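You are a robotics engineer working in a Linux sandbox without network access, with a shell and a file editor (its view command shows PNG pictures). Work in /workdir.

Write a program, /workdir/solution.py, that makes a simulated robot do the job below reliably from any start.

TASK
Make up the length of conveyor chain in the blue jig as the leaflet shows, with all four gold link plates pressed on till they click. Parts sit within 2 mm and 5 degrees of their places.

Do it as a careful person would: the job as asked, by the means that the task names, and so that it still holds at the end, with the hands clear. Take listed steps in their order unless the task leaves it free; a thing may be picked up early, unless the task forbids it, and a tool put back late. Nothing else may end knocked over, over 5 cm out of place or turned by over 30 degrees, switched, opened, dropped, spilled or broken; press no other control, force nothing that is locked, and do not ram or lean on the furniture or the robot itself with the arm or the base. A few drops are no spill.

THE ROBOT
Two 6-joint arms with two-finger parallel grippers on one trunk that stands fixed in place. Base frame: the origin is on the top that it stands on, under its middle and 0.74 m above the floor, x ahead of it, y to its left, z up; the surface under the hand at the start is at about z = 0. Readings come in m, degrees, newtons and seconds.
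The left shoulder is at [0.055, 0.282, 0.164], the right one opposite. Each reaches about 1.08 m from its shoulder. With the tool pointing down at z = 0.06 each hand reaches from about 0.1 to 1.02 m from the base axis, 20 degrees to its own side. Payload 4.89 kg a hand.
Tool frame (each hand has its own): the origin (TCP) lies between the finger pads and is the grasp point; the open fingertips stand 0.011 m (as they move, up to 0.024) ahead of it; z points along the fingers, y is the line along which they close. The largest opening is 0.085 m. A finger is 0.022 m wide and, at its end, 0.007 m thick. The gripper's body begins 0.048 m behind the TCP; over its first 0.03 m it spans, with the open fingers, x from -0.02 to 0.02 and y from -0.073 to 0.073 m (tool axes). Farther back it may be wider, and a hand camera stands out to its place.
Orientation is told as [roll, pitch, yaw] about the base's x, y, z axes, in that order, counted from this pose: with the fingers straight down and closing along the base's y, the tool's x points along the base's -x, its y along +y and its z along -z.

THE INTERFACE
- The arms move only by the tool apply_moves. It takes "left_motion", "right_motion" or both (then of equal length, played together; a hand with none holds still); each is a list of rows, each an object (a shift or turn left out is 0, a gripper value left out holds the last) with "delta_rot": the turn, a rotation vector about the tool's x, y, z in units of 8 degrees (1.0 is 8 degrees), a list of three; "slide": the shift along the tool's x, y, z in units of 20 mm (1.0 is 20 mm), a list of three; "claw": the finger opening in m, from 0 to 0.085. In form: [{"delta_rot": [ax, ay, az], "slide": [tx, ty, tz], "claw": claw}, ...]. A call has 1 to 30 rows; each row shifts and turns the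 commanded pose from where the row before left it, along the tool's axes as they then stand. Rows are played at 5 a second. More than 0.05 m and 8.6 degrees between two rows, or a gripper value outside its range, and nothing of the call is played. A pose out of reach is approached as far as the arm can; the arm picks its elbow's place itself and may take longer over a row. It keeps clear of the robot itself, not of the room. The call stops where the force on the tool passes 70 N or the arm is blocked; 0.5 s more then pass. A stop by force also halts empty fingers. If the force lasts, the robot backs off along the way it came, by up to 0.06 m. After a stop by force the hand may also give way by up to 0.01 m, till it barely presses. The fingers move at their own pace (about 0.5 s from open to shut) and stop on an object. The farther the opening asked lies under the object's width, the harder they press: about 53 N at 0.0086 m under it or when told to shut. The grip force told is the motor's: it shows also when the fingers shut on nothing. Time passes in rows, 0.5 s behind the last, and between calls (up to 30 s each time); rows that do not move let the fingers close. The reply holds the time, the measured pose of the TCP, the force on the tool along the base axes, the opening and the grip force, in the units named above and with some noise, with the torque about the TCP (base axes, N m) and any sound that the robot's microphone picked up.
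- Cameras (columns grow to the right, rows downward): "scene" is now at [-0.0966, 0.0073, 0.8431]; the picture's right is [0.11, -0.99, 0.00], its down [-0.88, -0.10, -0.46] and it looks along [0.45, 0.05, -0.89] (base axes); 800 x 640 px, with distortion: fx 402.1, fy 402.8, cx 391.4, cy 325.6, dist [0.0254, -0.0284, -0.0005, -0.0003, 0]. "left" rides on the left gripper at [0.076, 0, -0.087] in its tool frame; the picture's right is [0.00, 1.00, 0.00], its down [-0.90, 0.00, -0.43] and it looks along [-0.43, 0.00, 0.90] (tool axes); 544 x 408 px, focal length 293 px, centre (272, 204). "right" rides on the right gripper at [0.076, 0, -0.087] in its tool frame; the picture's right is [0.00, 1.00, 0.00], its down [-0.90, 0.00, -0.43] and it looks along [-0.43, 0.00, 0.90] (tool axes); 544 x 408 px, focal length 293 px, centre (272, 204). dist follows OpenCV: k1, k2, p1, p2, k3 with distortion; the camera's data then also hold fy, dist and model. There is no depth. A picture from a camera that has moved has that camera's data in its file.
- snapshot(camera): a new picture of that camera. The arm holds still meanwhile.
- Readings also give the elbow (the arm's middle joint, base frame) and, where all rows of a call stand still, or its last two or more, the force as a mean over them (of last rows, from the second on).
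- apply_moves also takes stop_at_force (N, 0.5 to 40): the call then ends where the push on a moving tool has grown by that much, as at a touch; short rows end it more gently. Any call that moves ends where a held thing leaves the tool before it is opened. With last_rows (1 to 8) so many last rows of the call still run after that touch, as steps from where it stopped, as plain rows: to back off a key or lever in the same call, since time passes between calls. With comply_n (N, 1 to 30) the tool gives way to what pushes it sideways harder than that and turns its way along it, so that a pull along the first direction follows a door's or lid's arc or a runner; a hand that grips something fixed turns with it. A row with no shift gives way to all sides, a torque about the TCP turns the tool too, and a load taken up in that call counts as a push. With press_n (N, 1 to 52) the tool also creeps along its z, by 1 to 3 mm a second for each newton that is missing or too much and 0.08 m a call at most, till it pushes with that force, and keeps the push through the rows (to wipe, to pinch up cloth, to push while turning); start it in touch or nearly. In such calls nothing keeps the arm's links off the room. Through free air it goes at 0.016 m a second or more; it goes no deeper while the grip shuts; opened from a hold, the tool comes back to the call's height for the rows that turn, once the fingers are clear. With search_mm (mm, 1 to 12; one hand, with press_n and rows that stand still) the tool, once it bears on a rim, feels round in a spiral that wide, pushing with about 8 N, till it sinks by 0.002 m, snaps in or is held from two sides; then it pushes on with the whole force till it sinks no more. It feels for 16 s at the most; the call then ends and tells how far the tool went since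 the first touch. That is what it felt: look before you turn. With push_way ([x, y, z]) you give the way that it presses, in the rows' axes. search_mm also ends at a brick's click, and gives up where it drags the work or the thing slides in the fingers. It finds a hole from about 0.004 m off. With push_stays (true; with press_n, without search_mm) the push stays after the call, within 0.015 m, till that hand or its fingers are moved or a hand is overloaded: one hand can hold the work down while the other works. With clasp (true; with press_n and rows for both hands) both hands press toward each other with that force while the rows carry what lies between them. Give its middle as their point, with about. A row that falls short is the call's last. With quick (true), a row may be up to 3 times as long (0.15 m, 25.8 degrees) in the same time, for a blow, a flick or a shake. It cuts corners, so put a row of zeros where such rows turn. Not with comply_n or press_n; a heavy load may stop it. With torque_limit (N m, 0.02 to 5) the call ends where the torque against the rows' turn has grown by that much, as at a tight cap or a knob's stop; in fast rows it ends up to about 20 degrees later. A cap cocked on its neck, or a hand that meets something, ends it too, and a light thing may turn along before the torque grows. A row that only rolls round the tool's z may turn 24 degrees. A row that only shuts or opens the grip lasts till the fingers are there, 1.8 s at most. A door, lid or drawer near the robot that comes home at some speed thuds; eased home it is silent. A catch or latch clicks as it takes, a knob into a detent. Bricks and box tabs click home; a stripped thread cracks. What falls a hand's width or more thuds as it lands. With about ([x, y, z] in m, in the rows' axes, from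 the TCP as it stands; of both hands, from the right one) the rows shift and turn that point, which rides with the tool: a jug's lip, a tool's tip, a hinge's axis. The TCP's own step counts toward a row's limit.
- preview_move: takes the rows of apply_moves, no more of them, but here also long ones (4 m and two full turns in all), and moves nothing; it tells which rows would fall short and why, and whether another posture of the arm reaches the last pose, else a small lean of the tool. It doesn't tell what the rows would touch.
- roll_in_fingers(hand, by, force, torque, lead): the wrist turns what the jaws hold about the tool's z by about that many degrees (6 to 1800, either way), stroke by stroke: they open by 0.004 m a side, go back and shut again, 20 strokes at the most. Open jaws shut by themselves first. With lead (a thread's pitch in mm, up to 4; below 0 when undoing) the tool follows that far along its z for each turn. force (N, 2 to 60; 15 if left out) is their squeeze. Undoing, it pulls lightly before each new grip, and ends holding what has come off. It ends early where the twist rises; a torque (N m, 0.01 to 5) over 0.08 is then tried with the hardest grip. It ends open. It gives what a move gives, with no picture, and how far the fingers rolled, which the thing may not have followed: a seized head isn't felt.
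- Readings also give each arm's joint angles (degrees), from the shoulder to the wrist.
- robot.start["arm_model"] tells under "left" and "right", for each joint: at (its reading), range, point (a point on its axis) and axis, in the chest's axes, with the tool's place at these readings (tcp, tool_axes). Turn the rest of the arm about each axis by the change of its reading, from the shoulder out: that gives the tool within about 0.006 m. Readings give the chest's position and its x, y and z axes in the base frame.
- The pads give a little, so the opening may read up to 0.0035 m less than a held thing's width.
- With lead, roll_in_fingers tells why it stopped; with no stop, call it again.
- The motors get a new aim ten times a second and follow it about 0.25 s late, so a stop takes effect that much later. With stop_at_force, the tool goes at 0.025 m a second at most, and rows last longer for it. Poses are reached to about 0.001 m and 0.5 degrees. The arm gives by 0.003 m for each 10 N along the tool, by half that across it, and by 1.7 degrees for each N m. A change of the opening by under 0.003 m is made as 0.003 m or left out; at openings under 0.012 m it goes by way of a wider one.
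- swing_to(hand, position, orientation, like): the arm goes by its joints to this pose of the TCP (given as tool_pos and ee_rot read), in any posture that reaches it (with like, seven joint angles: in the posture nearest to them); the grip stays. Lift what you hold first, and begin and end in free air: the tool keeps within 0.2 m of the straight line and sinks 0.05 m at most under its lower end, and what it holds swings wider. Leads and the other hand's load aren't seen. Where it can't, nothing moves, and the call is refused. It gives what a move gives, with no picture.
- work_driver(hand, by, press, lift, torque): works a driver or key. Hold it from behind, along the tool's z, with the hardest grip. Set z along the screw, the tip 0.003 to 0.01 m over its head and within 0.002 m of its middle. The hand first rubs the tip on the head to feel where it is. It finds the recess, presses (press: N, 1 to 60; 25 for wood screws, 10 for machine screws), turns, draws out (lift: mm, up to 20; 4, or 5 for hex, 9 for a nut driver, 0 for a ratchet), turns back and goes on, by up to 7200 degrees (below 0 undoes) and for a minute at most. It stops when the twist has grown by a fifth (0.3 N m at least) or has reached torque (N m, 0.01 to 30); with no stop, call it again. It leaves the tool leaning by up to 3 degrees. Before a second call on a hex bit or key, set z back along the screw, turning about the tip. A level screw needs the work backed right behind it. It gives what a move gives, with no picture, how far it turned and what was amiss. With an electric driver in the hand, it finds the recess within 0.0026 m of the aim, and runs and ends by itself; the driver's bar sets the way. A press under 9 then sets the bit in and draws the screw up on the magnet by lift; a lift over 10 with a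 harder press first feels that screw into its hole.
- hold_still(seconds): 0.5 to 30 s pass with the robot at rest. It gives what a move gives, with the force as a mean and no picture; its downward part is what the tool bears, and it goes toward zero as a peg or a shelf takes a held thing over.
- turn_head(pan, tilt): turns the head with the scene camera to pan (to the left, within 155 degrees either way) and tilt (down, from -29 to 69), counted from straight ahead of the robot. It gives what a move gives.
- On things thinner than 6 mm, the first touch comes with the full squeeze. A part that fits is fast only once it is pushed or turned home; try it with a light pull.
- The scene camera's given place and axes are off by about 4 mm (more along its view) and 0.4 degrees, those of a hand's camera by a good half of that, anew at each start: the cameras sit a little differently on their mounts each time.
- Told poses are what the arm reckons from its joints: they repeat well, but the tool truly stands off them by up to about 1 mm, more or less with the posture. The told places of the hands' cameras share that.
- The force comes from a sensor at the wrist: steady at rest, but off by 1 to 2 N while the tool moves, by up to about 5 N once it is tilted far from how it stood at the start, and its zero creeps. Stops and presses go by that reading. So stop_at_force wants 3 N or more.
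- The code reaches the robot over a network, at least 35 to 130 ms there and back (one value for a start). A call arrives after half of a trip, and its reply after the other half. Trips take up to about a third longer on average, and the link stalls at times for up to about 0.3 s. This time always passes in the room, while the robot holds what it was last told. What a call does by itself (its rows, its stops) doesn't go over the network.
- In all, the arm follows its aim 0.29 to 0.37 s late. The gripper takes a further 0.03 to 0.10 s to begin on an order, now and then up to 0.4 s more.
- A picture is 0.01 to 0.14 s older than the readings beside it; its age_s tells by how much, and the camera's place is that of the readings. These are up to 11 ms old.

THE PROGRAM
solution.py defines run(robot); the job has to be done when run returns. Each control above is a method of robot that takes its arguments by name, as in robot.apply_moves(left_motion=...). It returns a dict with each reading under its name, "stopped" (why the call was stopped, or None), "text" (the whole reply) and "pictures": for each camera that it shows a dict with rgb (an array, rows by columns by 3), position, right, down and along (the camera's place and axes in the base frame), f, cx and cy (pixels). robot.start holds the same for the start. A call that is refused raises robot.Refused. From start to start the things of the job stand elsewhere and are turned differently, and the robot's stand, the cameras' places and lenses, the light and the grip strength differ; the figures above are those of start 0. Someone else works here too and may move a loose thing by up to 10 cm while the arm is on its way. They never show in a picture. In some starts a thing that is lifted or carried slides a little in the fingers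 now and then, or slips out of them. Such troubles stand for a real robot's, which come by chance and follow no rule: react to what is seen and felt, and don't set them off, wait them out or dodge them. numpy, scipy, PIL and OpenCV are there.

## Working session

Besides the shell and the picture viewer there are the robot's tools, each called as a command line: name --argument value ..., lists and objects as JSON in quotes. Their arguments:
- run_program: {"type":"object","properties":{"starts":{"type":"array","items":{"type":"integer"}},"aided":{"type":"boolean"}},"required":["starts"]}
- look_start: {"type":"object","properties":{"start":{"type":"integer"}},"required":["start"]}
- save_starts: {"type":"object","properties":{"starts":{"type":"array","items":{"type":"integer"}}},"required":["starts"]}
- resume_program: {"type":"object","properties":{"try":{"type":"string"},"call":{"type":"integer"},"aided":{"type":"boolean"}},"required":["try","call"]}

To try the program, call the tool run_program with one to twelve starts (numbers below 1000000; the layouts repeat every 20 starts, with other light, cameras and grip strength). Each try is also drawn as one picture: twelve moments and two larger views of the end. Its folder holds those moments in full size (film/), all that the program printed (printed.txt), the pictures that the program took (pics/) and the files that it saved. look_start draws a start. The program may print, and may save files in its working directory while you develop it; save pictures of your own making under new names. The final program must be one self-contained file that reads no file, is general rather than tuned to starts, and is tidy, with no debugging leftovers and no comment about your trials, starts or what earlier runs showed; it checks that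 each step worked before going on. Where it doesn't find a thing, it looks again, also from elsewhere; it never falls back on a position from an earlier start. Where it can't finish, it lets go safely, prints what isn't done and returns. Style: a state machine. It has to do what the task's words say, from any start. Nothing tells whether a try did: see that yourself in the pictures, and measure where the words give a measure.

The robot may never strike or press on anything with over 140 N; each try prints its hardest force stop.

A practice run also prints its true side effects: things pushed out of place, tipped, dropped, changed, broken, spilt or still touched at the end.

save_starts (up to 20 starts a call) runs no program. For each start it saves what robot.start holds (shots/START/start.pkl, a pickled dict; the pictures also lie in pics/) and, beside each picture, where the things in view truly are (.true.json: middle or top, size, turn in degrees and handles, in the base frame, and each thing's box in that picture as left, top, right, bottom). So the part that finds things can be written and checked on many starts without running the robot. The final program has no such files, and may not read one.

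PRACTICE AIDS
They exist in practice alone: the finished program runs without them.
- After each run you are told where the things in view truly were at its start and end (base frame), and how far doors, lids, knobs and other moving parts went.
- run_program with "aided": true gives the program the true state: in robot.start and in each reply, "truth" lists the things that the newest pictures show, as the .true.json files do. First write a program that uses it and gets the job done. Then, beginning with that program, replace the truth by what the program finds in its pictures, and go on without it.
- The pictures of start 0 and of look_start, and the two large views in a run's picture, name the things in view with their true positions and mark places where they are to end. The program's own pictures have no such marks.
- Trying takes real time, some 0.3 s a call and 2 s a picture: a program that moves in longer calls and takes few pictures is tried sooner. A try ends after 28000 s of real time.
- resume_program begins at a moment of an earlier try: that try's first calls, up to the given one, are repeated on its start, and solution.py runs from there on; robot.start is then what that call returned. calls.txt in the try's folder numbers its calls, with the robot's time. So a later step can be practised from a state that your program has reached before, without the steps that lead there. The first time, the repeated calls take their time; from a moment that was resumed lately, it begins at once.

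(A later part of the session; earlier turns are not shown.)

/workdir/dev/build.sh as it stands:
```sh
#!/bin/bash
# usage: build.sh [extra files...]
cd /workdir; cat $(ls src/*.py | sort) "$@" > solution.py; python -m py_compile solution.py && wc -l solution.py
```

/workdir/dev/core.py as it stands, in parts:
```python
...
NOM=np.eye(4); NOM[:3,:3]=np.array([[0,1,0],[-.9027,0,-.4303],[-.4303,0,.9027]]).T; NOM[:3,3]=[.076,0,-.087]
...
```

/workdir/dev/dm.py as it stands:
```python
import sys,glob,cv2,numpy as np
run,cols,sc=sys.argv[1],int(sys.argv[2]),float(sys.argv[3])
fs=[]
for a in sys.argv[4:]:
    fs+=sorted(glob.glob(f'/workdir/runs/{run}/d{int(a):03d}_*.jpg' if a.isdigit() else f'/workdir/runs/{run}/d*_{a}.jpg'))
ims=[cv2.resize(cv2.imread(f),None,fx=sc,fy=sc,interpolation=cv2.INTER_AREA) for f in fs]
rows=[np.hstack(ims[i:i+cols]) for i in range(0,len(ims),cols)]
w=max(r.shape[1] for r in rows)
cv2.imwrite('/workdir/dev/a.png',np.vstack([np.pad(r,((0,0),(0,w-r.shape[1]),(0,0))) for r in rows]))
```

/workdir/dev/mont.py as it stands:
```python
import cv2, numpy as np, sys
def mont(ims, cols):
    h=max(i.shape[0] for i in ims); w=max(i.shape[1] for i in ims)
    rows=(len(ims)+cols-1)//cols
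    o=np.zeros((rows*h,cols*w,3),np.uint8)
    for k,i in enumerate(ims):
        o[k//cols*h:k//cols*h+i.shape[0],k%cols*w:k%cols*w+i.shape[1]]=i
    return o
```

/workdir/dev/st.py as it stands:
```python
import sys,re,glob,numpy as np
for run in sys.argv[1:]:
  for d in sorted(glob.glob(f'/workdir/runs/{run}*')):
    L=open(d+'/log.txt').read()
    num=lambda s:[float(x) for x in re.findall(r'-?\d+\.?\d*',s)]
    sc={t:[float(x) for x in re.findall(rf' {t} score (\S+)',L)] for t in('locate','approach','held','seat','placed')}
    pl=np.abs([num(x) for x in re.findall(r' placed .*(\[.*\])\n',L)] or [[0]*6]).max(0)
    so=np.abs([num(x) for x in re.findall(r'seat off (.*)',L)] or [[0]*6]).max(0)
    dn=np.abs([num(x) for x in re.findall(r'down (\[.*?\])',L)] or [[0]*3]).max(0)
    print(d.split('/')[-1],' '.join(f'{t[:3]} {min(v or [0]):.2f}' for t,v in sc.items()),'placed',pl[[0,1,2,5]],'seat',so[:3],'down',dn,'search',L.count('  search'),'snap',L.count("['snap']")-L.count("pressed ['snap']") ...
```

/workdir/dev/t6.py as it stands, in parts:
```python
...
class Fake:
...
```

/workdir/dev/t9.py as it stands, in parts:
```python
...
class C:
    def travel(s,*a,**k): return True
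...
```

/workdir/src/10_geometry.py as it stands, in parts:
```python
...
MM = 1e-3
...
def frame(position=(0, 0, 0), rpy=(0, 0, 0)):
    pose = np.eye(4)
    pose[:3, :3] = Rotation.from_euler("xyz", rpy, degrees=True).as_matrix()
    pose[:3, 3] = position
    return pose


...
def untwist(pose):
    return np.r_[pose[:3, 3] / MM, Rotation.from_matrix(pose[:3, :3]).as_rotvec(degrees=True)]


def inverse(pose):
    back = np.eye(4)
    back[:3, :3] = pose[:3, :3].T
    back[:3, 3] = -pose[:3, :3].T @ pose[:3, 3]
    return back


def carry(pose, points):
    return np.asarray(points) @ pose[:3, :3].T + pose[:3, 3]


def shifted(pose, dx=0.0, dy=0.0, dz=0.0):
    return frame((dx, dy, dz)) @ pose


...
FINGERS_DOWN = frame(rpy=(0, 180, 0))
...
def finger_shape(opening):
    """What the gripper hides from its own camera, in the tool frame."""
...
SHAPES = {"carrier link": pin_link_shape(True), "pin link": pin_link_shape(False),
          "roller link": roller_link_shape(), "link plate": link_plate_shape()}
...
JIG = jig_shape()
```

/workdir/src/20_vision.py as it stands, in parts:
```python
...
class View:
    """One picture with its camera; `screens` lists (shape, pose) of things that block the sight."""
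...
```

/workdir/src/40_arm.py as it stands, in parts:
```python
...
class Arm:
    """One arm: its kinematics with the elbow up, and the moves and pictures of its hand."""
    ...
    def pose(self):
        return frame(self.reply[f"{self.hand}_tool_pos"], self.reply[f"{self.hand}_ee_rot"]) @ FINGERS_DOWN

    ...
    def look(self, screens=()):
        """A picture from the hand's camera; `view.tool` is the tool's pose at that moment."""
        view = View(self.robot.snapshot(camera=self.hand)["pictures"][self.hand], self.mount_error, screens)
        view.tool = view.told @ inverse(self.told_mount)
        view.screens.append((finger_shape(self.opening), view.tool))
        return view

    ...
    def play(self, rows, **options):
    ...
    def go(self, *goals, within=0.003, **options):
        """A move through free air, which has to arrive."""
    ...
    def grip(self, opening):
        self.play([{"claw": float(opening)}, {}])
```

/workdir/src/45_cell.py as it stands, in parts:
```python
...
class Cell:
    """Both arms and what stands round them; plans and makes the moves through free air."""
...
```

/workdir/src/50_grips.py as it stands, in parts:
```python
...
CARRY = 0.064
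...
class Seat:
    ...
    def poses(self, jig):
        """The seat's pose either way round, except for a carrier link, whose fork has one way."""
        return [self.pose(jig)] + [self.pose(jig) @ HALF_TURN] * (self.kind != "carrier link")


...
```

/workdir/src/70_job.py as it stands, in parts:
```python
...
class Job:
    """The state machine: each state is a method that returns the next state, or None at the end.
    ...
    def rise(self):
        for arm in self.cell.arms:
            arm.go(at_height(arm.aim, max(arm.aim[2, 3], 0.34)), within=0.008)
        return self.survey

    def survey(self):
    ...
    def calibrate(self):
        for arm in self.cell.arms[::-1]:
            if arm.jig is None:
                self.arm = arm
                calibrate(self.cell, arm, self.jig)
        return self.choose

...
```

```bash
cd /workdir; python dev/st.py 012; grep -A9 "locate link plate" runs/012_start1/log.txt | cut -c1-150 | head -24; grep "touched\|pressed" runs/012_start[13]/log.txt | cut -c20-170; grep -B3 -A6 "does not lie\|no longer" runs/012_start[13]/log.txt | cut -c20-200
```

```text
012_start1 loc 0.23 app 0.82 hel 0.69 sea 0.67 pla 0.68 placed [0.67 0.73 0.34 1.7 ] seat [0.55 0.48 0.6 ] down [ 1.1   0.91 34.76] search 4 snap 4 press [27, 18, 20, 31]
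012_start3 loc 0.73 app 0.01 hel 0.71 sea 0.65 pla 0.62 placed [0.54 0.56 0.34 0.78] seat [0.89 0.78 0.91] down [0.89 0.96 7.46] search 1 snap 4 press [25, 37, 37, 28]
012_start4 loc 0.78 app 0.83 hel 0.71 sea 0.69 pla 0.68 placed [0.61 0.51 0.54 0.81] seat [1.01 0.81 0.58] down [ 0.66  0.78 34.88] search 4 snap 0 press []
[510.3] locate link plate 1
  #67 locate score 0.98 n 116 at [457.54  63.53  14.34] yaw 7.4 tilt 0.0 
  grip 0.1 right 0.023 0 None
  #68 approach score 0.98 n 116 at [457.37  63.64  14.51] yaw 7.4 tilt 0.0 [-0.15  0.13  0.17 -0.   -0.02 -0.03]
  gripped 0.0235 37.3 [-0.47  0.21  0.49  0.   -0.07 -0.2 ]
  #69 held score 0.87 n 105 at [311.58 131.99  63.61] yaw 86.1 tilt 0.2 [-0.69  0.2   0.12 -0.01 -0.12 -3.72]
  #70 seat score 0.75 n 464 at [311.67  38.9    0.56] yaw -89.9 tilt 0.1 
  seat off [-0.27 -0.48  0.43  0.07 -0.08  0.07]
  mouth [-0.7  -0.11  0.12  0.13 -0.26] down [-0.46 -0.01  6.97] [ 0.6 -0.9  1.7]
  ! 544.2 [] stopped in row 2 (right hand): it sank and bears again, or is held from two sides; the commanded pose is now the measured one [310.5 136.
--
[559.5] locate link plate 2
  #73 locate score 0.99 n 116 at [464.17  12.54  14.3 ] yaw 7.4 tilt 0.0 
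  grip 0.1 right 0.023 0 None
  #74 approach score 0.98 n 116 at [463.81  12.67  14.39] yaw 7.4 tilt 0.0 [-0.34  0.17  0.08 -0.   -0.01  0.  ]
  gripped 0.0232 37.9 [ 0.03  0.64  0.46  0.   -0.09  0.3 ]
  #75 held score 0.83 n 96 at [311.98  68.44  63.43] yaw 92.4 tilt 0.2 [ 0.11 -1.39 -0.19 -0.11 -0.21  2.4 ]
  #76 seat score 0.74 n 641 at [311.49  38.69   0.73] yaw -89.8 tilt 0.1 
  seat off [-0.47 -0.45  0.51  0.21 -0.07  0.17]
  mouth [ 0.43 -0.41  0.29  0.1   0.17] down [ 0.78 -0.03  0.42] [-0.2 -1.2  6.2]
  touched [ 0.21 -0.5  -0.76  0.21 -0.07  0.13] [ 0.7 -1.4  1.6]
--
[602.3] locate link plate 3
  #79 locate score 0.98 n 116 at [472.51 -51.83  14.34] yaw 7.4 tilt 0.0 
.txt:  touched [ 0.2  -0.01 -0.88 -0.04 -0.16 -0.06] [ 0.8 -1.3  1.1]
.txt:  pressed ['snap'] [ 0.4  -0.31  0.22 -0.24 -0.06 -0.06] [-2.1 -6.7 27.1] 0.0129 10.900000000000007
.txt:  touched [ 0.21 -0.5  -0.76  0.21 -0.07  0.13] [ 0.7 -1.4  1.6]
.txt:  pressed ['snap'] [ 0.31 -0.6   0.34  0.01 -0.07  0.03] [-1.7 -4.9 17.8] 0.012 6.900000000000003
.txt:  touched [-0.12  0.15 -1.34  0.26 -0.    0.19] [ 0.4 -0.8  2.1]
.txt:  pressed ['snap'] [-0.11  0.05  0.16  0.16  0.1   0.29] [-2.7 -3.7 19.9] 0.012 6.500000000000005
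.txt:  touched [ 0.1   0.47 -1.41 -0.13 -0.01  0.16] [ 0.1 -1.   1.6]
.txt:  pressed ['snap'] [-0.2  -0.13 -0.21 -0.23  0.09  0.06] [-5.7 -5.5 31.1] 0.0129 10.800000000000018
.txt:  touched [ 0.31  0.2  -1.98  0.02 -0.15  0.01] [-0.2  0.9 -0.4]
.txt:  pressed ['snap'] [ 0.21  0.29 -0.48 -0.08 -0.05 -0.09] [-4.8 -4.9 25.4] 0.0128 10.500000000000009
.txt:  touched [-0.14 -0.01 -2.5  -0.19 -0.09 -0.23] [-0.2  0.7 -0.1]
.txt:  pressed ['snap'] [-0.45 -0.33 -0.61 -0.29 -0.09 -0.23] [-6.8 -5.6 37. ] 0.0124 14.100000000000016
.txt:  touched [-0.11  0.56 -1.87 -0.07  0.07  0.19] [-0.1  0.7 -0.3]
.txt:  pressed ['snap'] [-0.21  0.25 -0.47  0.13  0.07  0.19] [-6.1 -6.5 36.9] 0.0124 14.600000000000016
.txt:  touched [ 0.33  0.33 -2.17 -0.1  -0.25 -0.15] [-1.1  0.2  0. ]
.txt:  pressed ['snap'] [ 0.23  0.02 -0.57 -0.2  -0.05 -0.25] [-8.2 -3.7 28. ] 0.0124 10.400000000000006
.txt-[82.8] locate carrier link 1
.txt-  #11 locate score 0.23 n 168 at [ 242.25 -270.05    0.78] yaw -102.9 tilt 0.0 
.txt-  #12 tumbled score 0.26 n 217 at [ 225.62 -252.43   29.25] yaw 23.7 tilt 100.6 
.txt:carrier link 1: it does not lie where it seemed to
.txt-[108.3] survey carrier link 1
.txt-[('lin', 466, 65, 0), ('lin', 473, 8, 0), ('lin', 489, -108, 0), ('lin', 482, -51, 0), ('rol', 378, 411, 0), ('rol', 175, 186, 0), ('rol', 66, 243, 0), ('rol', 485, 149, 0), ('
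.txt-[122.4] locate carrier link 1
.txt-  #13 locate score 0.92 n 193 at [ 236.51 -241.24    0.16] yaw -161.6 tilt 0.1 
.txt-  grip 0.6 left 0.0413 0 None
.txt-  #14 approach score 0.89 n 210 at [ 236.22 -240.63    0.39] yaw -161.7 tilt 0.0 [ 0.08 -0.66  0.24  0.02 -0.02 -0.11]

.txt-  #17 locate score 0.86 n 209 at [ 524.38 -471.14   -0.75] yaw 42.1 tilt 0.0 
.txt-  grip 0.0 right 0.0413 0 None
.txt-  #18 approach score 0.01 n 209 at [ 528.36 -475.24   -0.73] yaw 42.8 tilt 0.0 [ 0.2  -5.71  0.02  0.   -0.    0.64]
.txt:carrier link 2: it is no longer where it was
.txt-[159.5] survey carrier link 2
.txt-[('lin', 455, 129, 0), ('lin', 473, 12, 0), ('lin', 465, 70, 0), ('lin', 480, -46, 0), ('rol', 267, 329, 0), ('rol', 222, 3, 0), ('rol', 456, 222, 0), ('rol', 313, 200, 0), ('r
.txt-[166.8] locate carrier link 2
.txt-  #19 locate score 0.88 n 209 at [ 574.95 -381.37   -0.72] yaw 58.5 tilt 0.0 
.txt-  grip 0.0 right 0.0413 0 None
.txt-  #20 approach score 0.83 n 209 at [ 574.89 -381.64   -0.69] yaw 58.5 tilt 0.0 [-0.26 -0.09  0.03  0.02  0.01 -0.  ]
```

```bash
cd /workdir; grep -B4 "  search" runs/012_start[134]/log.txt | grep "search\|mouth\|seat off" | sed 's/.*txt.//' | cut -c1-130; echo; grep "mouth" runs/012_start[134]/log.txt | sed 's/.*txt.//' | awk '{print}' | cut -c1-110 | head -40
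```

```text
  seat off [ 0.17  0.34  0.01 -0.02  0.   -0.04]
  mouth [ 0.29  0.48  0.29  0.06 -0.08] down [0.55 0.43 3.35] [0.4 0.5 0.6]
  search [-0.42  0.3  -0.65 -0.21  0.46  0.02] [-0.4 -0.3 -0.1]
  seat off [-0.06  0.35  0.01 -0.08  0.1  -0.09]
  mouth [-0.29  0.24 -0.07  0.14  0.19] down [-1.    0.14  2.59] [ 0.  -0.5  0.9]
  search [-0.67 -1.11 -0.31 -0.27 -0.56  0.1 ] [0.5 0.  5.8]
  seat off [ 0.3   0.02 -0.33  0.17 -0.01 -0.02]
  mouth [-0.17  0.48 -0.12 -0.17  0.21] down [ 0.48  0.17 34.76] [ 0.2  0.  -0.3]
  search [ 1.46  0.82  0.65  0.08  0.23 -0.29] [ 0.8 -0.5  1.3]
  seat off [-0.27 -0.48  0.43  0.07 -0.08  0.07]
  mouth [-0.7  -0.11  0.12  0.13 -0.26] down [-0.46 -0.01  6.97] [ 0.6 -0.9  1.7]
  search [ 2.4   0.86  0.86  0.05 -0.38 -0.26] [ 1.5 -0.7  2. ]
  seat off [ 0.17 -0.28 -0.13  0.08 -0.1   0.08]
  mouth [0.28 0.34 0.06 0.16 0.2 ] down [0.02 0.26 7.46] [ 0.9  0.5 -0.5]
  search [ 0.68 -1.53 -0.13 -0.25  0.07 -3.6 ] [ 0.7  0.6 -1.7]
  seat off [ 0.08 -0.18 -0.36  0.05 -0.01 -0.02]
  mouth [-0.38  0.11 -0.23 -0.01 -0.15] down [-0.64  0.25  7.01] [ 0.6 -0.7  0.6]
  search [ 1.32 -0.18  0.12  0.07 -0.11 -0.05] [ 0.  -0.9  0.9]
  seat off [-0.2   0.03  0.35  0.2   0.06  0.07]
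  mouth [ 0.3  -0.12 -0.28 -0.19  0.19] down [ 0.14 -0.19  6.63] [0.4 0.1 1.6]
  search [ 2.96 -0.42 -0.27 -0.48 -0.09 -0.11] [ 0.  -0.9  5.5]
  seat off [-0.26 -0.11 -0.26  0.16 -0.09  0.01]
  mouth [ 0.59 -0.    0.05  0.06 -0.04] down [0.66 0.06 4.08] [1.4 0.  0.5]
  search [-1.29 -0.25  1.27  0.14  0.53  0.13] [1.2 0.1 1.2]
  seat off [-0.46 -0.81 -0.58 -0.02  0.15  0.27]
  mouth [-0.31  0.2   0.19 -0.11 -0.13] down [ 0.65 -0.09 34.88] [-0.1 -0.7  0.9]
  search [ 1.61  0.34  3.08  0.08 -0.01  0.47] [-0.3  0.3  1.3]

  mouth [ 0.29  0.48  0.29  0.06 -0.08] down [0.55 0.43 3.35] [0.4 0.5 0.6]
  mouth [-0.29  0.24 -0.07  0.14  0.19] down [-1.    0.14  2.59] [ 0.  -0.5  0.9]
  mouth [ 0.28  0.17 -0.27 -0.16  0.13] down [ 0.29 -0.52 -0.25] [-0.4  0.6  3.1]
  mouth [ 0.14  0.24 -0.06  0.04 -0.17] down [0.22 0.05 0.31] [-1.   1.2  5.5]
  mouth [ 0.27 -0.47 -0.13 -0.23  0.26] down [0.   0.25 0.96] [0.5 0.2 0.8]
  mouth [-0.06  0.06  0.01 -0.1   0.18] down [-0.06  0.26  0.32] [0.3 0.1 1. ]
  mouth [0.18 0.18 0.11 0.25 0.18] down [ 0.26 -0.04  0.26] [-1.5  1.8  7.8]
  mouth [ 0.49  0.11  0.13 -0.27 -0.07] down [ 0.81 -0.17  0.85] [-1.1 -2.3  9.3]
  mouth [-0.17  0.48 -0.12 -0.17  0.21] down [ 0.48  0.17 34.76] [ 0.2  0.  -0.3]
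  mouth [-0.7  -0.11  0.12  0.13 -0.26] down [-0.46 -0.01  6.97] [ 0.6 -0.9  1.7]
  mouth [ 0.43 -0.41  0.29  0.1   0.17] down [ 0.78 -0.03  0.42] [-0.2 -1.2  6.2]
  mouth [ 0.74  0.6  -0.28 -0.23 -0.17] down [1.1  0.91 0.84] [-0.8 -1.9  7.1]
  mouth [ 0.09 -0.13  0.06  0.05 -0.09] down [ 1.1  -0.52  1.18] [-2.7  0.  16.2]
  mouth [ 0.38 -0.48 -0.07  0.16 -0.08] down [ 0.42 -0.59 -0.13] [ 0.  -0.7  3.5]
  mouth [0.28 0.34 0.06 0.16 0.2 ] down [0.02 0.26 7.46] [ 0.9  0.5 -0.5]
  mouth [0.   0.42 0.19 0.05 0.04] down [-0.14  0.03  0.41] [-0.3 -0.3  5.1]
  mouth [-0.01 -0.08  0.1  -0.21  0.03] down [-0.01  0.23 -0.55] [-0.5  0.3  3.7]
  mouth [-0.08 -0.15  0.12  0.01 -0.29] down [ 0.23 -0.23  0.97] [-2.9 -0.9  8. ]
  mouth [ 0.04 -0.26  0.03  0.12  0.09] down [-0.52  0.07  0.24] [-1.7  0.9  6.1]
  mouth [ 0.66 -0.24  0.01 -0.1   0.2 ] down [ 0.89  0.1  -0.1 ] [-1.2  1.1  7.6]
  mouth [ 0.09  0.   -0.21  0.14  0.09] down [-0.07  0.3   0.07] [-1.4  1.4  5.3]
  mouth [ 0.17  0.29  0.03 -0.22 -0.12] down [0.33 0.75 2.13] [-0.7  1.1 -0.7]
  mouth [-0.27  0.43 -0.24 -0.13  0.01] down [0.85 0.82 0.41] [-3.5 -3.8 11.4]
  mouth [-0.15  0.28  0.23 -0.23  0.13] down [-0.14  0.7   2.12] [-0.8  0.1 -0.3]
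  mouth [-0.36  0.17  0.1  -0.16  0.18] down [0.3  0.96 1.26] [-2.3 -0.6  6. ]
  mouth [ 0.38  0.4   0.02  0.02 -0.07] down [0.47 0.75 1.82] [-1.3 -0.1 -0.2]
  mouth [-0.38  0.11 -0.23 -0.01 -0.15] down [-0.64  0.25  7.01] [ 0.6 -0.7  0.6]
  mouth [ 0.3  -0.12 -0.28 -0.19  0.19] down [ 0.14 -0.19  6.63] [0.4 0.1 1.6]
  mouth [-0.36 -0.17  0.08  0.14 -0.06] down [-0.23 -0.36 -0.13] [-0.4 -1.6  5.1]
  mouth [ 0.59 -0.    0.05  0.06 -0.04] down [0.66 0.06 4.08] [1.4 0.  0.5]
  mouth [-0.31  0.2   0.19 -0.11 -0.13] down [ 0.65 -0.09 34.88] [-0.1 -0.7  0.9]
  mouth [ 0.54  0.12 -0.22 -0.12  0.05] down [-0.17  0.39  2.63] [0.1 0.2 1.6]
  mouth [-0.01  0.16  0.3   0.08 -0.19] down [0.26 0.78 0.44] [-0.5 -0.8  0.1]
  mouth [ 0.85  0.22  0.16  0.17 -0.01] down [-0.53  0.31  0.11] [-0.1 -5.4  4.4]
```

```bash
cd /workdir; sed -n 17,48p runs/012_start4/log.txt | grep -v "^  !" | cut -c1-150; python dev/dm.py 012_start4 2 1.4 13 14 19 20
```

```text
  #9 jig score 0.87 n 306 at [260.01 141.71  -0.61] yaw -90.1 tilt 0.4 [-0.36 -0.1  -0.16 -0.21  0.31  0.02]
  #10 jig score 0.90 n 341 at [260.3  141.27  -0.47] yaw -90.1 tilt 0.4 [ 0.08  0.19 -0.02  0.33  0.02  0.  ]
[77.9] locate carrier link 1
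  #11 locate score 0.95 n 215 at [ 263.23 -128.94   -0.4 ] yaw 113.3 tilt 0.1 
  grip 0.2 right 0.0413 0 None
  #12 approach score 0.91 n 210 at [ 263.28 -128.86   -0.3 ] yaw 113.3 tilt 0.1 [ 0.05 -0.08  0.1  -0.    0.01  0.02]
  gripped 0.0416 58.4 [ 0.1   0.69 -0.31  0.04  0.14  0.12]
  #13 held score 0.91 n 188 at [261.15 238.17  62.63] yaw -89.3 tilt 0.2 [ 0.89  0.86 -0.44 -0.03 -0.02  0.99]
  #14 seat score 0.89 n 282 at [259.91 141.27  -0.8 ] yaw -90.2 tilt 0.1 
  seat off [ 0.08 -0.18 -0.36  0.05 -0.01 -0.02]
  mouth [-0.38  0.11 -0.23 -0.01 -0.15] down [-0.64  0.25  7.01] [ 0.6 -0.7  0.6]
  search [ 1.32 -0.18  0.12  0.07 -0.11 -0.05] [ 0.  -0.9  0.9]
  #15 seat score 0.87 n 306 at [259.77 141.24  -0.58] yaw -90.2 tilt 0.1 
  seat off [ 0.1  -0.35 -0.16  0.06 -0.01 -0.  ]
  #16 placed score 0.93 n 210 at [259.54 237.07  11.84] yaw -90.0 tilt 0.0 [-0.59 -0.47  0.29 -0.13 -0.11  0.15]
[122.0] locate carrier link 2
  #17 locate score 0.92 n 215 at [ 363.35 -239.29   -0.45] yaw 106.0 tilt 0.1 
  grip 0.1 right 0.0413 0 None
  #18 approach score 0.90 n 210 at [ 363.6  -239.28   -0.44] yaw 106.1 tilt 0.0 [-0.06 -0.24  0.   -0.01  0.03  0.01]
  gripped 0.0416 58.2 [-0.27 -0.6  -0.55  0.13  0.24  0.06]
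  #19 held score 0.92 n 188 at [260.76 110.54  63.28] yaw -89.9 tilt 0.1 [ 1.    0.69 -0.83 -0.03 -0.24  0.41]
  #20 seat score 0.81 n 545 at [260.14 141.56  -0.07] yaw -90.1 tilt 0.3 
  seat off [-0.2   0.03  0.35  0.2   0.06  0.07]
  mouth [ 0.3  -0.12 -0.28 -0.19  0.19] down [ 0.14 -0.19  6.63] [0.4 0.1 1.6]
  search [ 2.96 -0.42 -0.27 -0.48 -0.09 -0.11] [ 0.  -0.9  5.5]
  #21 seat score 0.81 n 510 at [260.19 141.44   0.09] yaw -90.1 tilt 0.3 
  seat off [-0.08  0.08  0.52  0.22  0.03  0.09]
  #22 placed score 0.92 n 210 at [259.68 109.05  11.96] yaw -89.9 tilt 0.1 [ 0.61 -0.42 -0.05 -0.32 -0.01  0.17]
[170.9] locate pin link 1
  #23 locate score 0.94 n 143 at [  81.03 -135.92   -0.46] yaw 152.6 tilt 0.0 
```

View /workdir/dev/a.png

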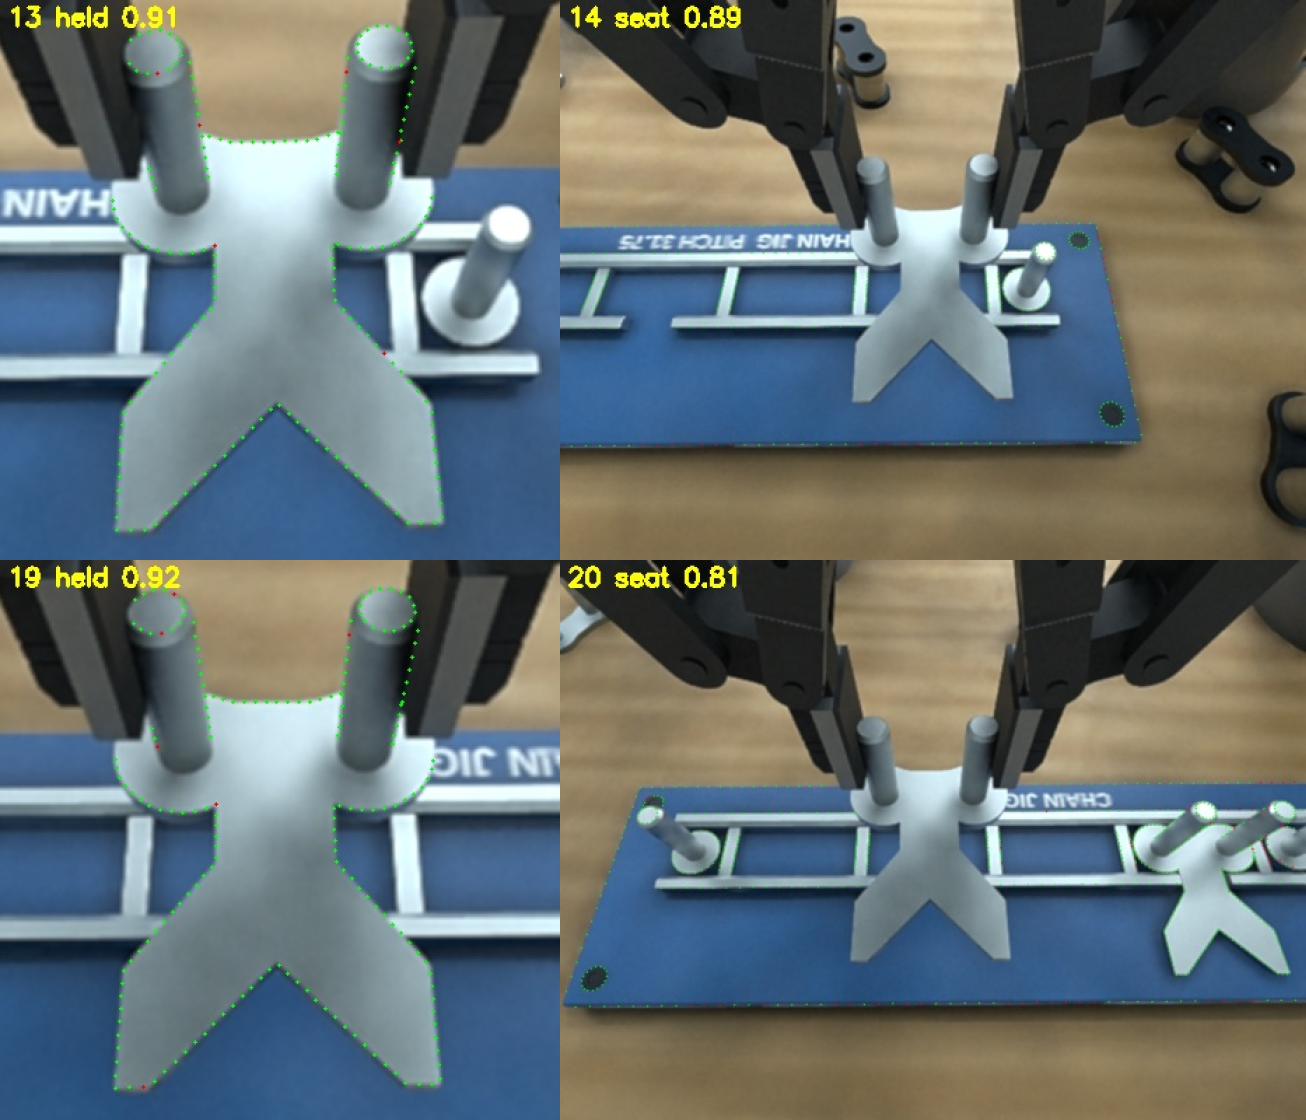

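```bash
cd /workdir; cat > dev/m_probe.py <<'E'

def _probe(job, tag):
    arm=job.arm
    view=arm.look()
    pads = view.tool @ frame((0, 0, 0.014))
    fit=view.fit(SHAPES[job.seat.kind], view.tool@job.held,(3,3,2,1,3,2),pads)
    view.screens.append((SHAPES[job.seat.kind],fit.pose))
    jf=view.fit(job.assembly,arm.jig,(1.5,1.5,.7,.3,.3,.3),frame(job.goal[:3,3]),(3,2,1.5,1.5))
    seat=max(job.seat.poses(jf.pose),key=lambda p:p[:3,0]@job.goal[:3,0])
    print("  PROBE",tag,f"{fit.score:.2f} {jf.score:.2f} in hand",untwist(job.plan.grip.hold@inverse(view.tool)@fit.pose)[[0,1,2,5]],"jig",untwist(inverse(job.goal)@seat)[:3],"rel",untwist(inverse(seat)@fit.pose)[[0,1,2,5]],"believed",untwist(inverse(job.goal)@arm.pose@job.held)[:3],arm.force)
_J=[None]
_sink,_search,_lower=Arm.sink,Arm.search,Arm.lower
def sink(self,z,touch):
    _probe(_J[0],"mouth"); _sink(self,z,touch); _probe(_J[0],"sunk")
def search(self):
    _search(self); _probe(_J[0],"searched")
Arm.sink,Arm.search=sink,search
_insert=Job.insert
def insert(self):
    _J[0]=self; _probe(self,"hover"); self.arm.go(shifted(self.goal@inverse(self.held), dz=CARRY - self.seat.z)); _probe(self,"aligned")
    return _insert(self)
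Job.insert=insert
_seats=seats_in_order
seats_in_order=lambda:_seats()[:5]
E
dev/build.sh dev/dbg.py dev/m_probe.py
```

```text
1512 solution.py
```

run_program --starts '[4]'

```text
start 4: the program ran to its end; ended at 498 s after 225 calls; force stops 0; side effects: none; picture: runs/013_start4/film.png
truly, at the start (base frame, m): roller link middle [0.265, 0.568, 0.014], turned -62.0 degrees; roller link middle [0.333, 0.395, 0.014], turned -25.0 degrees; roller link middle [0.096, 0.191, 0.014], turned 26.0 degrees; carrier link middle [0.342, -0.247, 0.02], turned 106.0 degrees; pin link middle [0.081, -0.137, 0.02], turned -27.0 degrees; carrier link middle [0.242, -0.139, 0.02], turned 113.0 degrees; pin link middle [0.093, -0.042, 0.02], turned 75.0 degrees; link plate middle [0.438, 0.257, 0.016], turned -5.0 degrees; link plate middle [0.433, 0.2, 0.016], turned -5.0 degrees; link plate middle [0.427, 0.142, 0.016], turned -5.0 degrees; link plate middle [0.422, 0.084, 0.016], turned -5.0 degrees
truly, at the end (base frame, m): roller link middle [0.265, 0.568, 0.014], turned -62.0 degrees; roller link middle [0.336, 0.469, 0.014], turned 83.0 degrees; roller link middle [0.18, 0.407, 0.014], turned -155.0 degrees; roller link middle [0.333, 0.395, 0.014], turned -25.0 degrees; roller link middle [0.096, 0.191, 0.014], turned 26.0 degrees; carrier link middle [0.283, 0.236, 0.032], turned -90.0 degrees; pin link middle [0.081, -0.137, 0.02], turned -27.0 degrees; carrier link middle [0.292, -0.068, 0.028], turned 172.0 degrees; pin link middle [0.093, -0.042, 0.02], turned 75.0 degrees; link plate middle [0.438, 0.257, 0.016], turned -5.0 degrees; link plate middle [0.433, 0.2, 0.016], turned -5.0 degrees; link plate middle [0.427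, 0.142, 0.016], turned -5.0 degrees; link plate middle [0.422, 0.084, 0.016], turned -5.0 degrees
s
carrier link 1: stopped in row 4 (right hand): the held thing left the tool; the commanded pose is n
LOST at [ 384.5 -185.9  105.8] 220.1
carrier link 2: it does not lie where it seemed to
carrier link 2: it does not lie where it seemed to
carrier link 2: it is no longer where it was
carrier link 2: it does not lie where it seemed to
carrier link 2: it does not lie where it seemed to
carrier link 2: it is no longer where it was
carrier link 2: it does not lie where it seemed to
carrier link 2: it does not lie where it seemed to
Not done: carrier link 2, pin link 1, pin link 2, roller link 1
```

```bash
cd /workdir; grep "PROBE\|placed\|gripped" runs/013_start4/log.txt | sed 's/score.*tilt//' | cut -c1-190
```

```text
  gripped 0.0416 59.1 [ 0.2   0.38 -0.76  0.13  0.05  0.11]
  gripped 0.0416 59.4 [-0.13 -0.03  0.03 -0.02 -0.18  0.16]
  gripped 0.0416 58.1 [-0.55 -0.47  0.25 -0.04 -0.06 -0.24]
  gripped 0.0416 58.1 [ 0.33  0.36 -0.05  0.01  0.05  0.07]
  PROBE hover 0.93 0.88 in hand [ 0.95  0.04 -0.11  1.13] jig [-0.01  0.08  0.08] rel [-1.36 -1.32 52.68  0.91] believed [ 0.57 -0.94 52.99] [ 0.7 -0.3 -1.7]
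  PROBE aligned 0.91 0.86 in hand [ 0.93  0.03 -0.12  1.11] jig [-0.17  0.17 -0.11] rel [-2.28 -1.22 52.82 -0.04] believed [-0.02 -0.86 52.98] [ 0.4 -0.1 -1.3]
  PROBE mouth 0.90 0.91 in hand [ 0.96  0.07 -0.08  1.15] jig [ 0.21  0.13 -0.  ] rel [-2.34 -0.21  9.66  0.03] believed [-0.05  0.25  9.78] [ 0.  -0.2 -0.7]
  PROBE sunk 0.92 0.91 in hand [ 0.98  0.2  -0.03  1.2 ] jig [0.25 0.18 0.05] rel [-2.49 -0.09  6.86  0.08] believed [-0.25  0.05  6.68] [ 0.3 -0.1  1. ]
  PROBE searched 0.93 0.88 in hand [0.99 0.25 0.15 1.17] jig [ 0.35  0.17 -0.04] rel [-0.14 -0.01  0.05  0.2 ] believed [ 2.18  0.29 -0.02] [-0.3 -0.3  0.5]
  PROBE mouth 0.92 0.89 in hand [0.98 0.25 0.14 1.16] jig [ 0.33  0.18 -0.05] rel [-0.14 -0.02  0.04  0.18] believed [ 2.18  0.29 -0.02] [-0.3 -0.3  0.5]
  PROBE sunk 0.92 0.87 in hand [0.99 0.24 0.18 1.16] jig [0.38 0.27 0.06] rel [-0.44  0.06  0.03  0.13] believed [ 1.88  0.47 -0.02] [-0.4 -0.5  1. ]
  #25 placed  0.1 [-0.34  0.09  0.12 -0.16 -0.04  0.18]
```

```bash
cd /workdir/dev; python - <<'E'
from core import *
from t6 import Fake
for n in range(20):
    f=Fake(n); print(n,[ (untwist(inverse(NOM)@a.told_mount)) for a in Cell(f).arms], f.start['right_ee_rot'], f.start['pictures']['right'].get('age_s'))
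E
```

```text
0 [array([-0.6 , -1.08, -0.29,  0.  , -0.04, -0.03]), array([-0.5 ,  0.68, -1.08, -0.04, -0.02,  0.01])] [0.0, 0.0, 0.0] 0.055
1 [array([-0.57,  1.2 ,  1.09, -0.04, -0.05, -0.01]), array([ 0.  ,  1.15, -0.56, -0.06, -0.05, -0.04])] [0.0, -0.1, 0.1] 0.03
2 [array([ 0.2 ,  0.68,  0.66, -0.04, -0.04,  0.01]), array([ 0.2 ,  1.06, -0.6 , -0.03, -0.02, -0.03])] [0.0, 0.0, 0.0] 0.027
3 [array([ 0.6 ,  1.04,  0.83,  0.05, -0.09,  0.02]), array([ 0.3 ,  0.7 , -0.77, -0.04, -0.13, -0.  ])] [0.0, 0.0, 0.0] 0.035
4 [array([ 0.8 , -0.13,  0.27, -0.06,  0.07, -0.01]), array([ 0.3 ,  0.57, -0.73, -0.04,  0.05,  0.01])] [0.0, 0.0, 0.0] 0.02
5 [array([ 1.3 ,  0.37,  0.4 , -0.01,  0.02, -0.04]), array([ 0.8 ,  0.74, -0.86, -0.01,  0.01, -0.03])] [0.0, 0.0, 0.0] 0.029
6 [array([ 1.4 , -0.17,  0.36,  0.03,  0.12,  0.08]), array([ 0.8 ,  0.08, -0.63,  0.01,  0.11,  0.05])] [0.0, 0.0, 0.0] 0.036
7 [array([ 1.  ,  0.  ,  0.22,  0.04,  0.14, -0.03]), array([ 0.2 ,  0.3 , -0.86,  0.01,  0.09, -0.04])] [0.0, 0.0, 0.0] 0.104
8 [array([-0.65,  0.62,  0.44,  0.05, -0.03, -0.04]), array([-0.2 ,  0.53, -0.41,  0.01,  0.03, -0.06])] [0.1, 0.1, 0.0] 0.106
9 [array([-0.1 , -0.85, -0.07, -0.03, -0.02, -0.04]), array([-0.6 ,  0.34, -1.17,  0.02, -0.07, -0.05])] [0.0, 0.0, 0.0] 0.043
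10 [array([-1.27,  0.46,  0.66, -0.02,  0.04, -0.06]), array([-0.3 ,  1.01, -0.73,  0.01,  0.01, -0.08])] [0.0, 0.0, 0.1] 0.037
11 [array([ 0.83,  0.81,  0.97, -0.05, -0.06, -0.03]), array([ 0.5 ,  0.79, -0.73, -0.05, -0.03, -0.13])] [0.0, 0.1, 0.1] 0.021
12 [array([ 0.5 ,  0.95,  0.79, -0.1 , -0.06,  0.09]), array([ 0.1 ,  1.15, -0.56, -0.04, -0.1 ,  0.05])] [0.0, 0.0, 0.0] 0.105
13 [array([ 0.3 ,  1.32,  0.96,  0.05, -0.05,  0.03]), array([ 0.5 ,  1.53, -0.52,  0.06, -0.05,  0.07])] [0.0, 0.0, 0.0] 0.017
14 [array([ 0.8 ,  0.73,  0.57, -0.09,  0.03,  0.14]), array([ 0.6 ,  0.83, -0.82, -0.03,  0.01,  0.09])] [0.0, 0.0, 0.0] 0.047
15 [array([ 0.77, -0.31,  0.18, -0.01, -0.05, -0.03]), array([ 0.7 ,  0.16, -1.03, -0.06, -0.08, -0.02])] [0.0, 0.0, -0.1] 0.097
16 [array([ 0.95, -1.03,  0.07,  0.05, -0.01,  0.  ]), array([ 0.1 ,  0.16, -1.26,  0.03, -0.  , -0.08])] [0.1, 0.0, 0.0] 0.116
17 [array([-1.2 ,  0.29,  0.44,  0.05, -0.  , -0.02]), array([-0.28,  1.02, -0.51,  0.04, -0.04, -0.03])] [0.0, -0.1, 0.0] 0.032
18 [array([-1.  ,  1.  ,  0.92, -0.07,  0.03, -0.1 ]), array([ 0.06,  0.99, -0.56, -0.07,  0.01, -0.08])] [0.0, 0.0, 0.0] 0.085
19 [array([-0.57, -0.92,  0.19,  0.12, -0.06,  0.01]), array([-0.6 ,  0.51, -1.31,  0.07, -0.02, -0.07])] [-0.2, -0.1, 0.1] 0.046
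```

```bash
cd /workdir; cat > dev/m_d.py <<'E'

def run(robot):
    import contextlib
    NOM=frame((0.076,0,-0.087)); NOM[:3,:3]=np.array([[0,1,0],[-.9027,0,-.4303],[-.4303,0,.9027]]).T
    job=Job(robot)
    with open("log.txt","w") as log, contextlib.redirect_stdout(log):
        job.rise(); job.survey(); job.calibrate()
    for arm in job.cell.arms:
        st=[(0,t,.085) for t in (-135,-90,-45,0,45,90,135,180)]+[(a,90,.085) for a in (-.12,-.06,.06,.12)]+[(0,0,.13),(0,0,.06)]
        for a,t,z in st:
            if not job.cell.travel(arm,arm.jig@frame((a,0,z),(0,0,90+t))@FINGERS_DOWN): continue
            r=robot.snapshot(camera=arm.hand)
            T=frame(r[f"{arm.hand}_tool_pos"],r[f"{arm.hand}_ee_rot"])@FINGERS_DOWN
            v=View(r["pictures"][arm.hand],arm.mount_error,[(finger_shape(.085),T)])
            C=v.told@inverse(NOM)
            f=v.fit(JIG,arm.jig,(2,2,2,.3,.3,.3),frame(T[:3,3]*(1,1,0)))
            ec=(carry(f.pose@inverse(arm.jig),T[:3,3]*(1,1,0))-T[:3,3]*(1,1,0))/MM
            print(arm.hand[0],a,t,z,"cam-tool",(C[:3,3]-T[:3,3])/MM,untwist(inverse(T)@C)[3:],"e_cam",ec,"snap-last",np.abs(T[:3,3]-arm.pose[:3,3]).max().round(4))
E
dev/build.sh dev/dbg.py dev/m_d.py
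```

```text
1506 solution.py
```

run_program --starts '[4]'

```text
start 4: the program crashed; ended at 81 s after 44 calls; force stops 0; side effects: none; picture: runs/014_start4/film.png
truly, at the start (base frame, m): roller link middle [0.265, 0.568, 0.014], turned -62.0 degrees; roller link middle [0.333, 0.395, 0.014], turned -25.0 degrees; roller link middle [0.096, 0.191, 0.014], turned 26.0 degrees; carrier link middle [0.342, -0.247, 0.02], turned 106.0 degrees; pin link middle [0.081, -0.137, 0.02], turned -27.0 degrees; carrier link middle [0.242, -0.139, 0.02], turned 113.0 degrees; pin link middle [0.093, -0.042, 0.02], turned 75.0 degrees; link plate middle [0.438, 0.257, 0.016], turned -5.0 degrees; link plate middle [0.433, 0.2, 0.016], turned -5.0 degrees; link plate middle [0.427, 0.142, 0.016], turned -5.0 degrees; link plate middle [0.422, 0.084, 0.016], turned -5.0 degrees
truly, at the end (base frame, m): roller link middle [0.265, 0.568, 0.014], turned -62.0 degrees; roller link middle [0.336, 0.469, 0.014], turned 83.0 degrees; roller link middle [0.18, 0.407, 0.014], turned -155.0 degrees; roller link middle [0.333, 0.395, 0.014], turned -25.0 degrees; roller link middle [0.096, 0.191, 0.014], turned 26.0 degrees; carrier link middle [0.342, -0.247, 0.02], turned 106.0 degrees; pin link middle [0.081, -0.137, 0.02], turned -27.0 degrees; carrier link middle [0.242, -0.139, 0.02], turned 113.0 degrees; pin link middle [0.093, -0.042, 0.02], turned 75.0 degrees; link plate middle [0.427, 0.142, 0.016], turned -5.0 degrees; link plate middle [0.422, 0.084, 0.016], turned -5.0 degrees; plate rest middle [0.43, 0.171, 0.007], turned -95.0 degrees; leaflet middle [0.594, 0.241, 0.133], turned -91.0 degrees
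Traceback (most recent call last):
  File "solution.py", line 1501, in run
    T=frame(r[f"{arm.hand}_tool_pos"],r[f"{arm.hand}_ee_rot"])@FINGERS_DOWN
            ~^^^^^^^^^^^^^^^^^^^^^^^^
KeyError: 'right_tool_pos'
```

```bash
cd /workdir; cat runs/014_start4/printed.txt | head -20; grep calib runs/014_start4/log.txt
```

```text
Traceback (most recent call last):
  File "solution.py", line 1501, in run
    T=frame(r[f"{arm.hand}_tool_pos"],r[f"{arm.hand}_ee_rot"])@FINGERS_DOWN
            ~^^^^^^^^^^^^^^^^^^^^^^^^
KeyError: 'right_tool_pos'
calib left [-0.97 -1.09 -1.33  0.01 -0.01 -0.04] [259.4  140.62   0.47] -89.98 0.54 [0.88 0.85 0.86 0.86 0.87]
calib left [-0.96 -1.08 -1.34  0.02 -0.01 -0.04] [259.4  140.63   0.48] -89.98 0.53 [0.88 0.85 0.86 0.86 0.87]
calib left [-0.96 -1.09 -1.33  0.01 -0.01 -0.04] [259.4  140.63   0.48] -89.98 0.53 [0.88 0.85 0.86 0.86 0.87]
calib right [-2.49 -1.59 -0.93  0.31  0.26  0.01] [260.09 141.36   0.3 ] -89.75 0.93 [0.89 0.76 0.87 0.85 0.86]
calib right [-1.85 -2.73  0.07  0.07  0.16  0.22] [260.05 141.29  -0.35] -90.00 0.46 [0.89 0.87 0.88 0.85 0.86]
calib right [-1.84 -2.74  0.07  0.07  0.16  0.22] [260.05 141.29  -0.36] -90.00 0.46 [0.89 0.87 0.88 0.85 0.86]
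```

```bash
cd /workdir; python - <<'E'
p='dev/m_d.py'; s=open(p).read()
s=s.replace('''            T=frame(r[f"{arm.hand}_tool_pos"],r[f"{arm.hand}_ee_rot"])@FINGERS_DOWN
''','''            T0=arm.pose; arm.play([{}]); T=arm.pose
''').replace("np.abs(T[:3,3]-arm.pose[:3,3]).max().round(4))","np.abs(T[:3,3]-T0[:3,3]).max().round(4), file=open('d.txt','a'))")
open(p,'w').write(s)
E
dev/build.sh dev/dbg.py dev/m_d.py
```

```text
1506 solution.py
```

run_program --starts '[4]'

```text
start 4: the program ran to its end; ended at 215 s after 160 calls; force stops 0; side effects: none; picture: runs/015_start4/film.png
truly, at the start (base frame, m): roller link middle [0.265, 0.568, 0.014], turned -62.0 degrees; roller link middle [0.333, 0.395, 0.014], turned -25.0 degrees; roller link middle [0.096, 0.191, 0.014], turned 26.0 degrees; carrier link middle [0.342, -0.247, 0.02], turned 106.0 degrees; pin link middle [0.081, -0.137, 0.02], turned -27.0 degrees; carrier link middle [0.242, -0.139, 0.02], turned 113.0 degrees; pin link middle [0.093, -0.042, 0.02], turned 75.0 degrees; link plate middle [0.438, 0.257, 0.016], turned -5.0 degrees; link plate middle [0.433, 0.2, 0.016], turned -5.0 degrees; link plate middle [0.427, 0.142, 0.016], turned -5.0 degrees; link plate middle [0.422, 0.084, 0.016], turned -5.0 degrees
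truly, at the end (base frame, m): roller link middle [0.265, 0.568, 0.014], turned -62.0 degrees; roller link middle [0.336, 0.469, 0.014], turned 83.0 degrees; roller link middle [0.18, 0.407, 0.014], turned -155.0 degrees; roller link middle [0.333, 0.395, 0.014], turned -25.0 degrees; roller link middle [0.096, 0.191, 0.014], turned 26.0 degrees; carrier link middle [0.342, -0.247, 0.02], turned 106.0 degrees; pin link middle [0.081, -0.137, 0.02], turned -27.0 degrees; carrier link middle [0.242, -0.139, 0.02], turned 113.0 degrees; pin link middle [0.093, -0.042, 0.02], turned 75.0 degrees; link plate middle [0.433, 0.2, 0.016], turned -5.0 degrees; link plate middle [0.427, 0.142, 0.016], turned -5.0 degrees; link plate middle [0.422, 0.084, 0.016], turned -5.0 degrees; plate rest middle [0.43, 0.171, 0.007], turned -95.0 degrees; leaflet middle [0.594, 0.241, 0.133], turned -91.0 degrees
```

```bash
cd /workdir; cat runs/015_start4/d.txt
```

```text
r 0 -135 0.085 cam-tool [-0.37  0.89 -0.48] [ 0.02  0.04 -0.12] e_cam [ 0.07 -0.15 -0.21] snap-last 0.0001
r 0 -90 0.085 cam-tool [-0.25  0.82 -0.51] [-0.03  0.08  0.04] e_cam [-0.26 -0.43 -0.89] snap-last 0.0
r 0 -45 0.085 cam-tool [-0.26  0.96 -0.56] [-0.11  0.04 -0.04] e_cam [-0.39 -0.12 -0.26] snap-last 0.0
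r 0 0 0.085 cam-tool [ 0.24  1.27 -0.36] [-0.11 -0.03 -0.06] e_cam [0.03 0.01 0.07] snap-last 0.0
r 0 45 0.085 cam-tool [ 0.09  1.42 -0.12] [-0.08 -0.06 -0.03] e_cam [-0.07 -0.07  0.21] snap-last 0.0001
r 0 90 0.085 cam-tool [-0.39  1.54 -0.26] [ 0.05 -0.03 -0.01] e_cam [-0.19  0.34 -0.66] snap-last 0.0001
r 0 135 0.085 cam-tool [-0.56  1.08 -0.22] [ 0.04 -0.08 -0.09] e_cam [-0.15 -0.09 -0.17] snap-last 0.0
r 0 180 0.085 cam-tool [-0.71  0.91 -0.18] [ 0.09 -0.04 -0.11] e_cam [-0.18 -0.02  0.07] snap-last 0.0
r -0.12 90 0.085 cam-tool [-0.53  1.11 -0.09] [ 0.04 -0.01  0.03] e_cam [-0.31 -0.07 -0.3 ] snap-last 0.0001
r -0.06 90 0.085 cam-tool [ 0.03  1.31 -0.11] [ 0.04 -0.17 -0.  ] e_cam [-0.11  0.21 -0.33] snap-last 0.0002
r 0.06 90 0.085 cam-tool [-0.24  1.47 -0.24] [ 0.07 -0.14 -0.  ] e_cam [ 0.08  0.13 -0.26] snap-last 0.0002
r 0.12 90 0.085 cam-tool [-0.27  1.17 -0.04] [ 0.05 -0.15 -0.01] e_cam [-0.15  0.52 -0.44] snap-last 0.0002
r 0 0 0.13 cam-tool [ 0.05  1.47 -0.19] [-0.07 -0.03  0.03] e_cam [0.12 0.11 0.25] snap-last 0.0001
r 0 0 0.06 cam-tool [-0.05  1.19 -0.4 ] [-0.05 -0.03 -0.01] e_cam [-0.1  -0.17  0.07] snap-last 0.0002
l 0 -135 0.085 cam-tool [-0.57  0.08  0.64] [0.   0.07 0.  ] e_cam [ 0.2  -0.13 -0.29] snap-last 0.0002
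l 0 -90 0.085 cam-tool [-0.53  0.21  0.74] [ 0.04  0.07 -0.04] e_cam [-0.15 -0.25 -0.64] snap-last 0.0
l 0 -45 0.085 cam-tool [-0.28 -0.06  0.96] [-0.05  0.05 -0.08] e_cam [-0.15 -0.38  0.16] snap-last 0.0
l 0 0 0.085 cam-tool [0.05 0.42 1.04] [-0.09 -0.   -0.11] e_cam [ 0.15 -0.12  0.34] snap-last 0.0001
l 0 45 0.085 cam-tool [0.1  0.89 1.09] [ 0.   -0.05 -0.01] e_cam [0.26 0.   0.26] snap-last 0.0
l 0 90 0.085 cam-tool [-0.15  0.86  0.83] [ 0.   -0.07 -0.07] e_cam [ 0.22  0.17 -0.66] snap-last 0.0001
l 0 135 0.085 cam-tool [-0.57  0.86  1.12] [ 0.01 -0.06 -0.07] e_cam [0.09 0.01 0.17] snap-last 0.0
l 0 180 0.085 cam-tool [-0.71  0.26  0.91] [ 0.07 -0.01  0.04] e_cam [ 0.11 -0.14  0.07] snap-last 0.0
l -0.12 90 0.085 cam-tool [-0.33  0.94  0.86] [ 0.01 -0.12 -0.05] e_cam [ 0.34  0.03 -0.28] snap-last 0.0
l -0.06 90 0.085 cam-tool [-0.63  0.72  0.84] [ 0.   -0.11 -0.04] e_cam [ 0.    0.05 -0.5 ] snap-last 0.0002
l 0.06 90 0.085 cam-tool [-0.33  0.59  0.64] [-0.04 -0.05  0.01] e_cam [ 0.1  -0.13 -0.55] snap-last 0.0002
l 0.12 90 0.085 cam-tool [-0.13  0.6   1.05] [-0.02 -0.06 -0.  ] e_cam [ 0.08  0.44 -0.81] snap-last 0.0001
l 0 0 0.13 cam-tool [0.33 0.75 1.03] [-0.11 -0.02  0.05] e_cam [0.2  0.2  0.28] snap-last 0.0001
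l 0 0 0.06 cam-tool [-0.05  0.54  0.94] [-0.11 -0.03 -0.02] e_cam [ 0.04 -0.04  0.27] snap-last 0.0001
```

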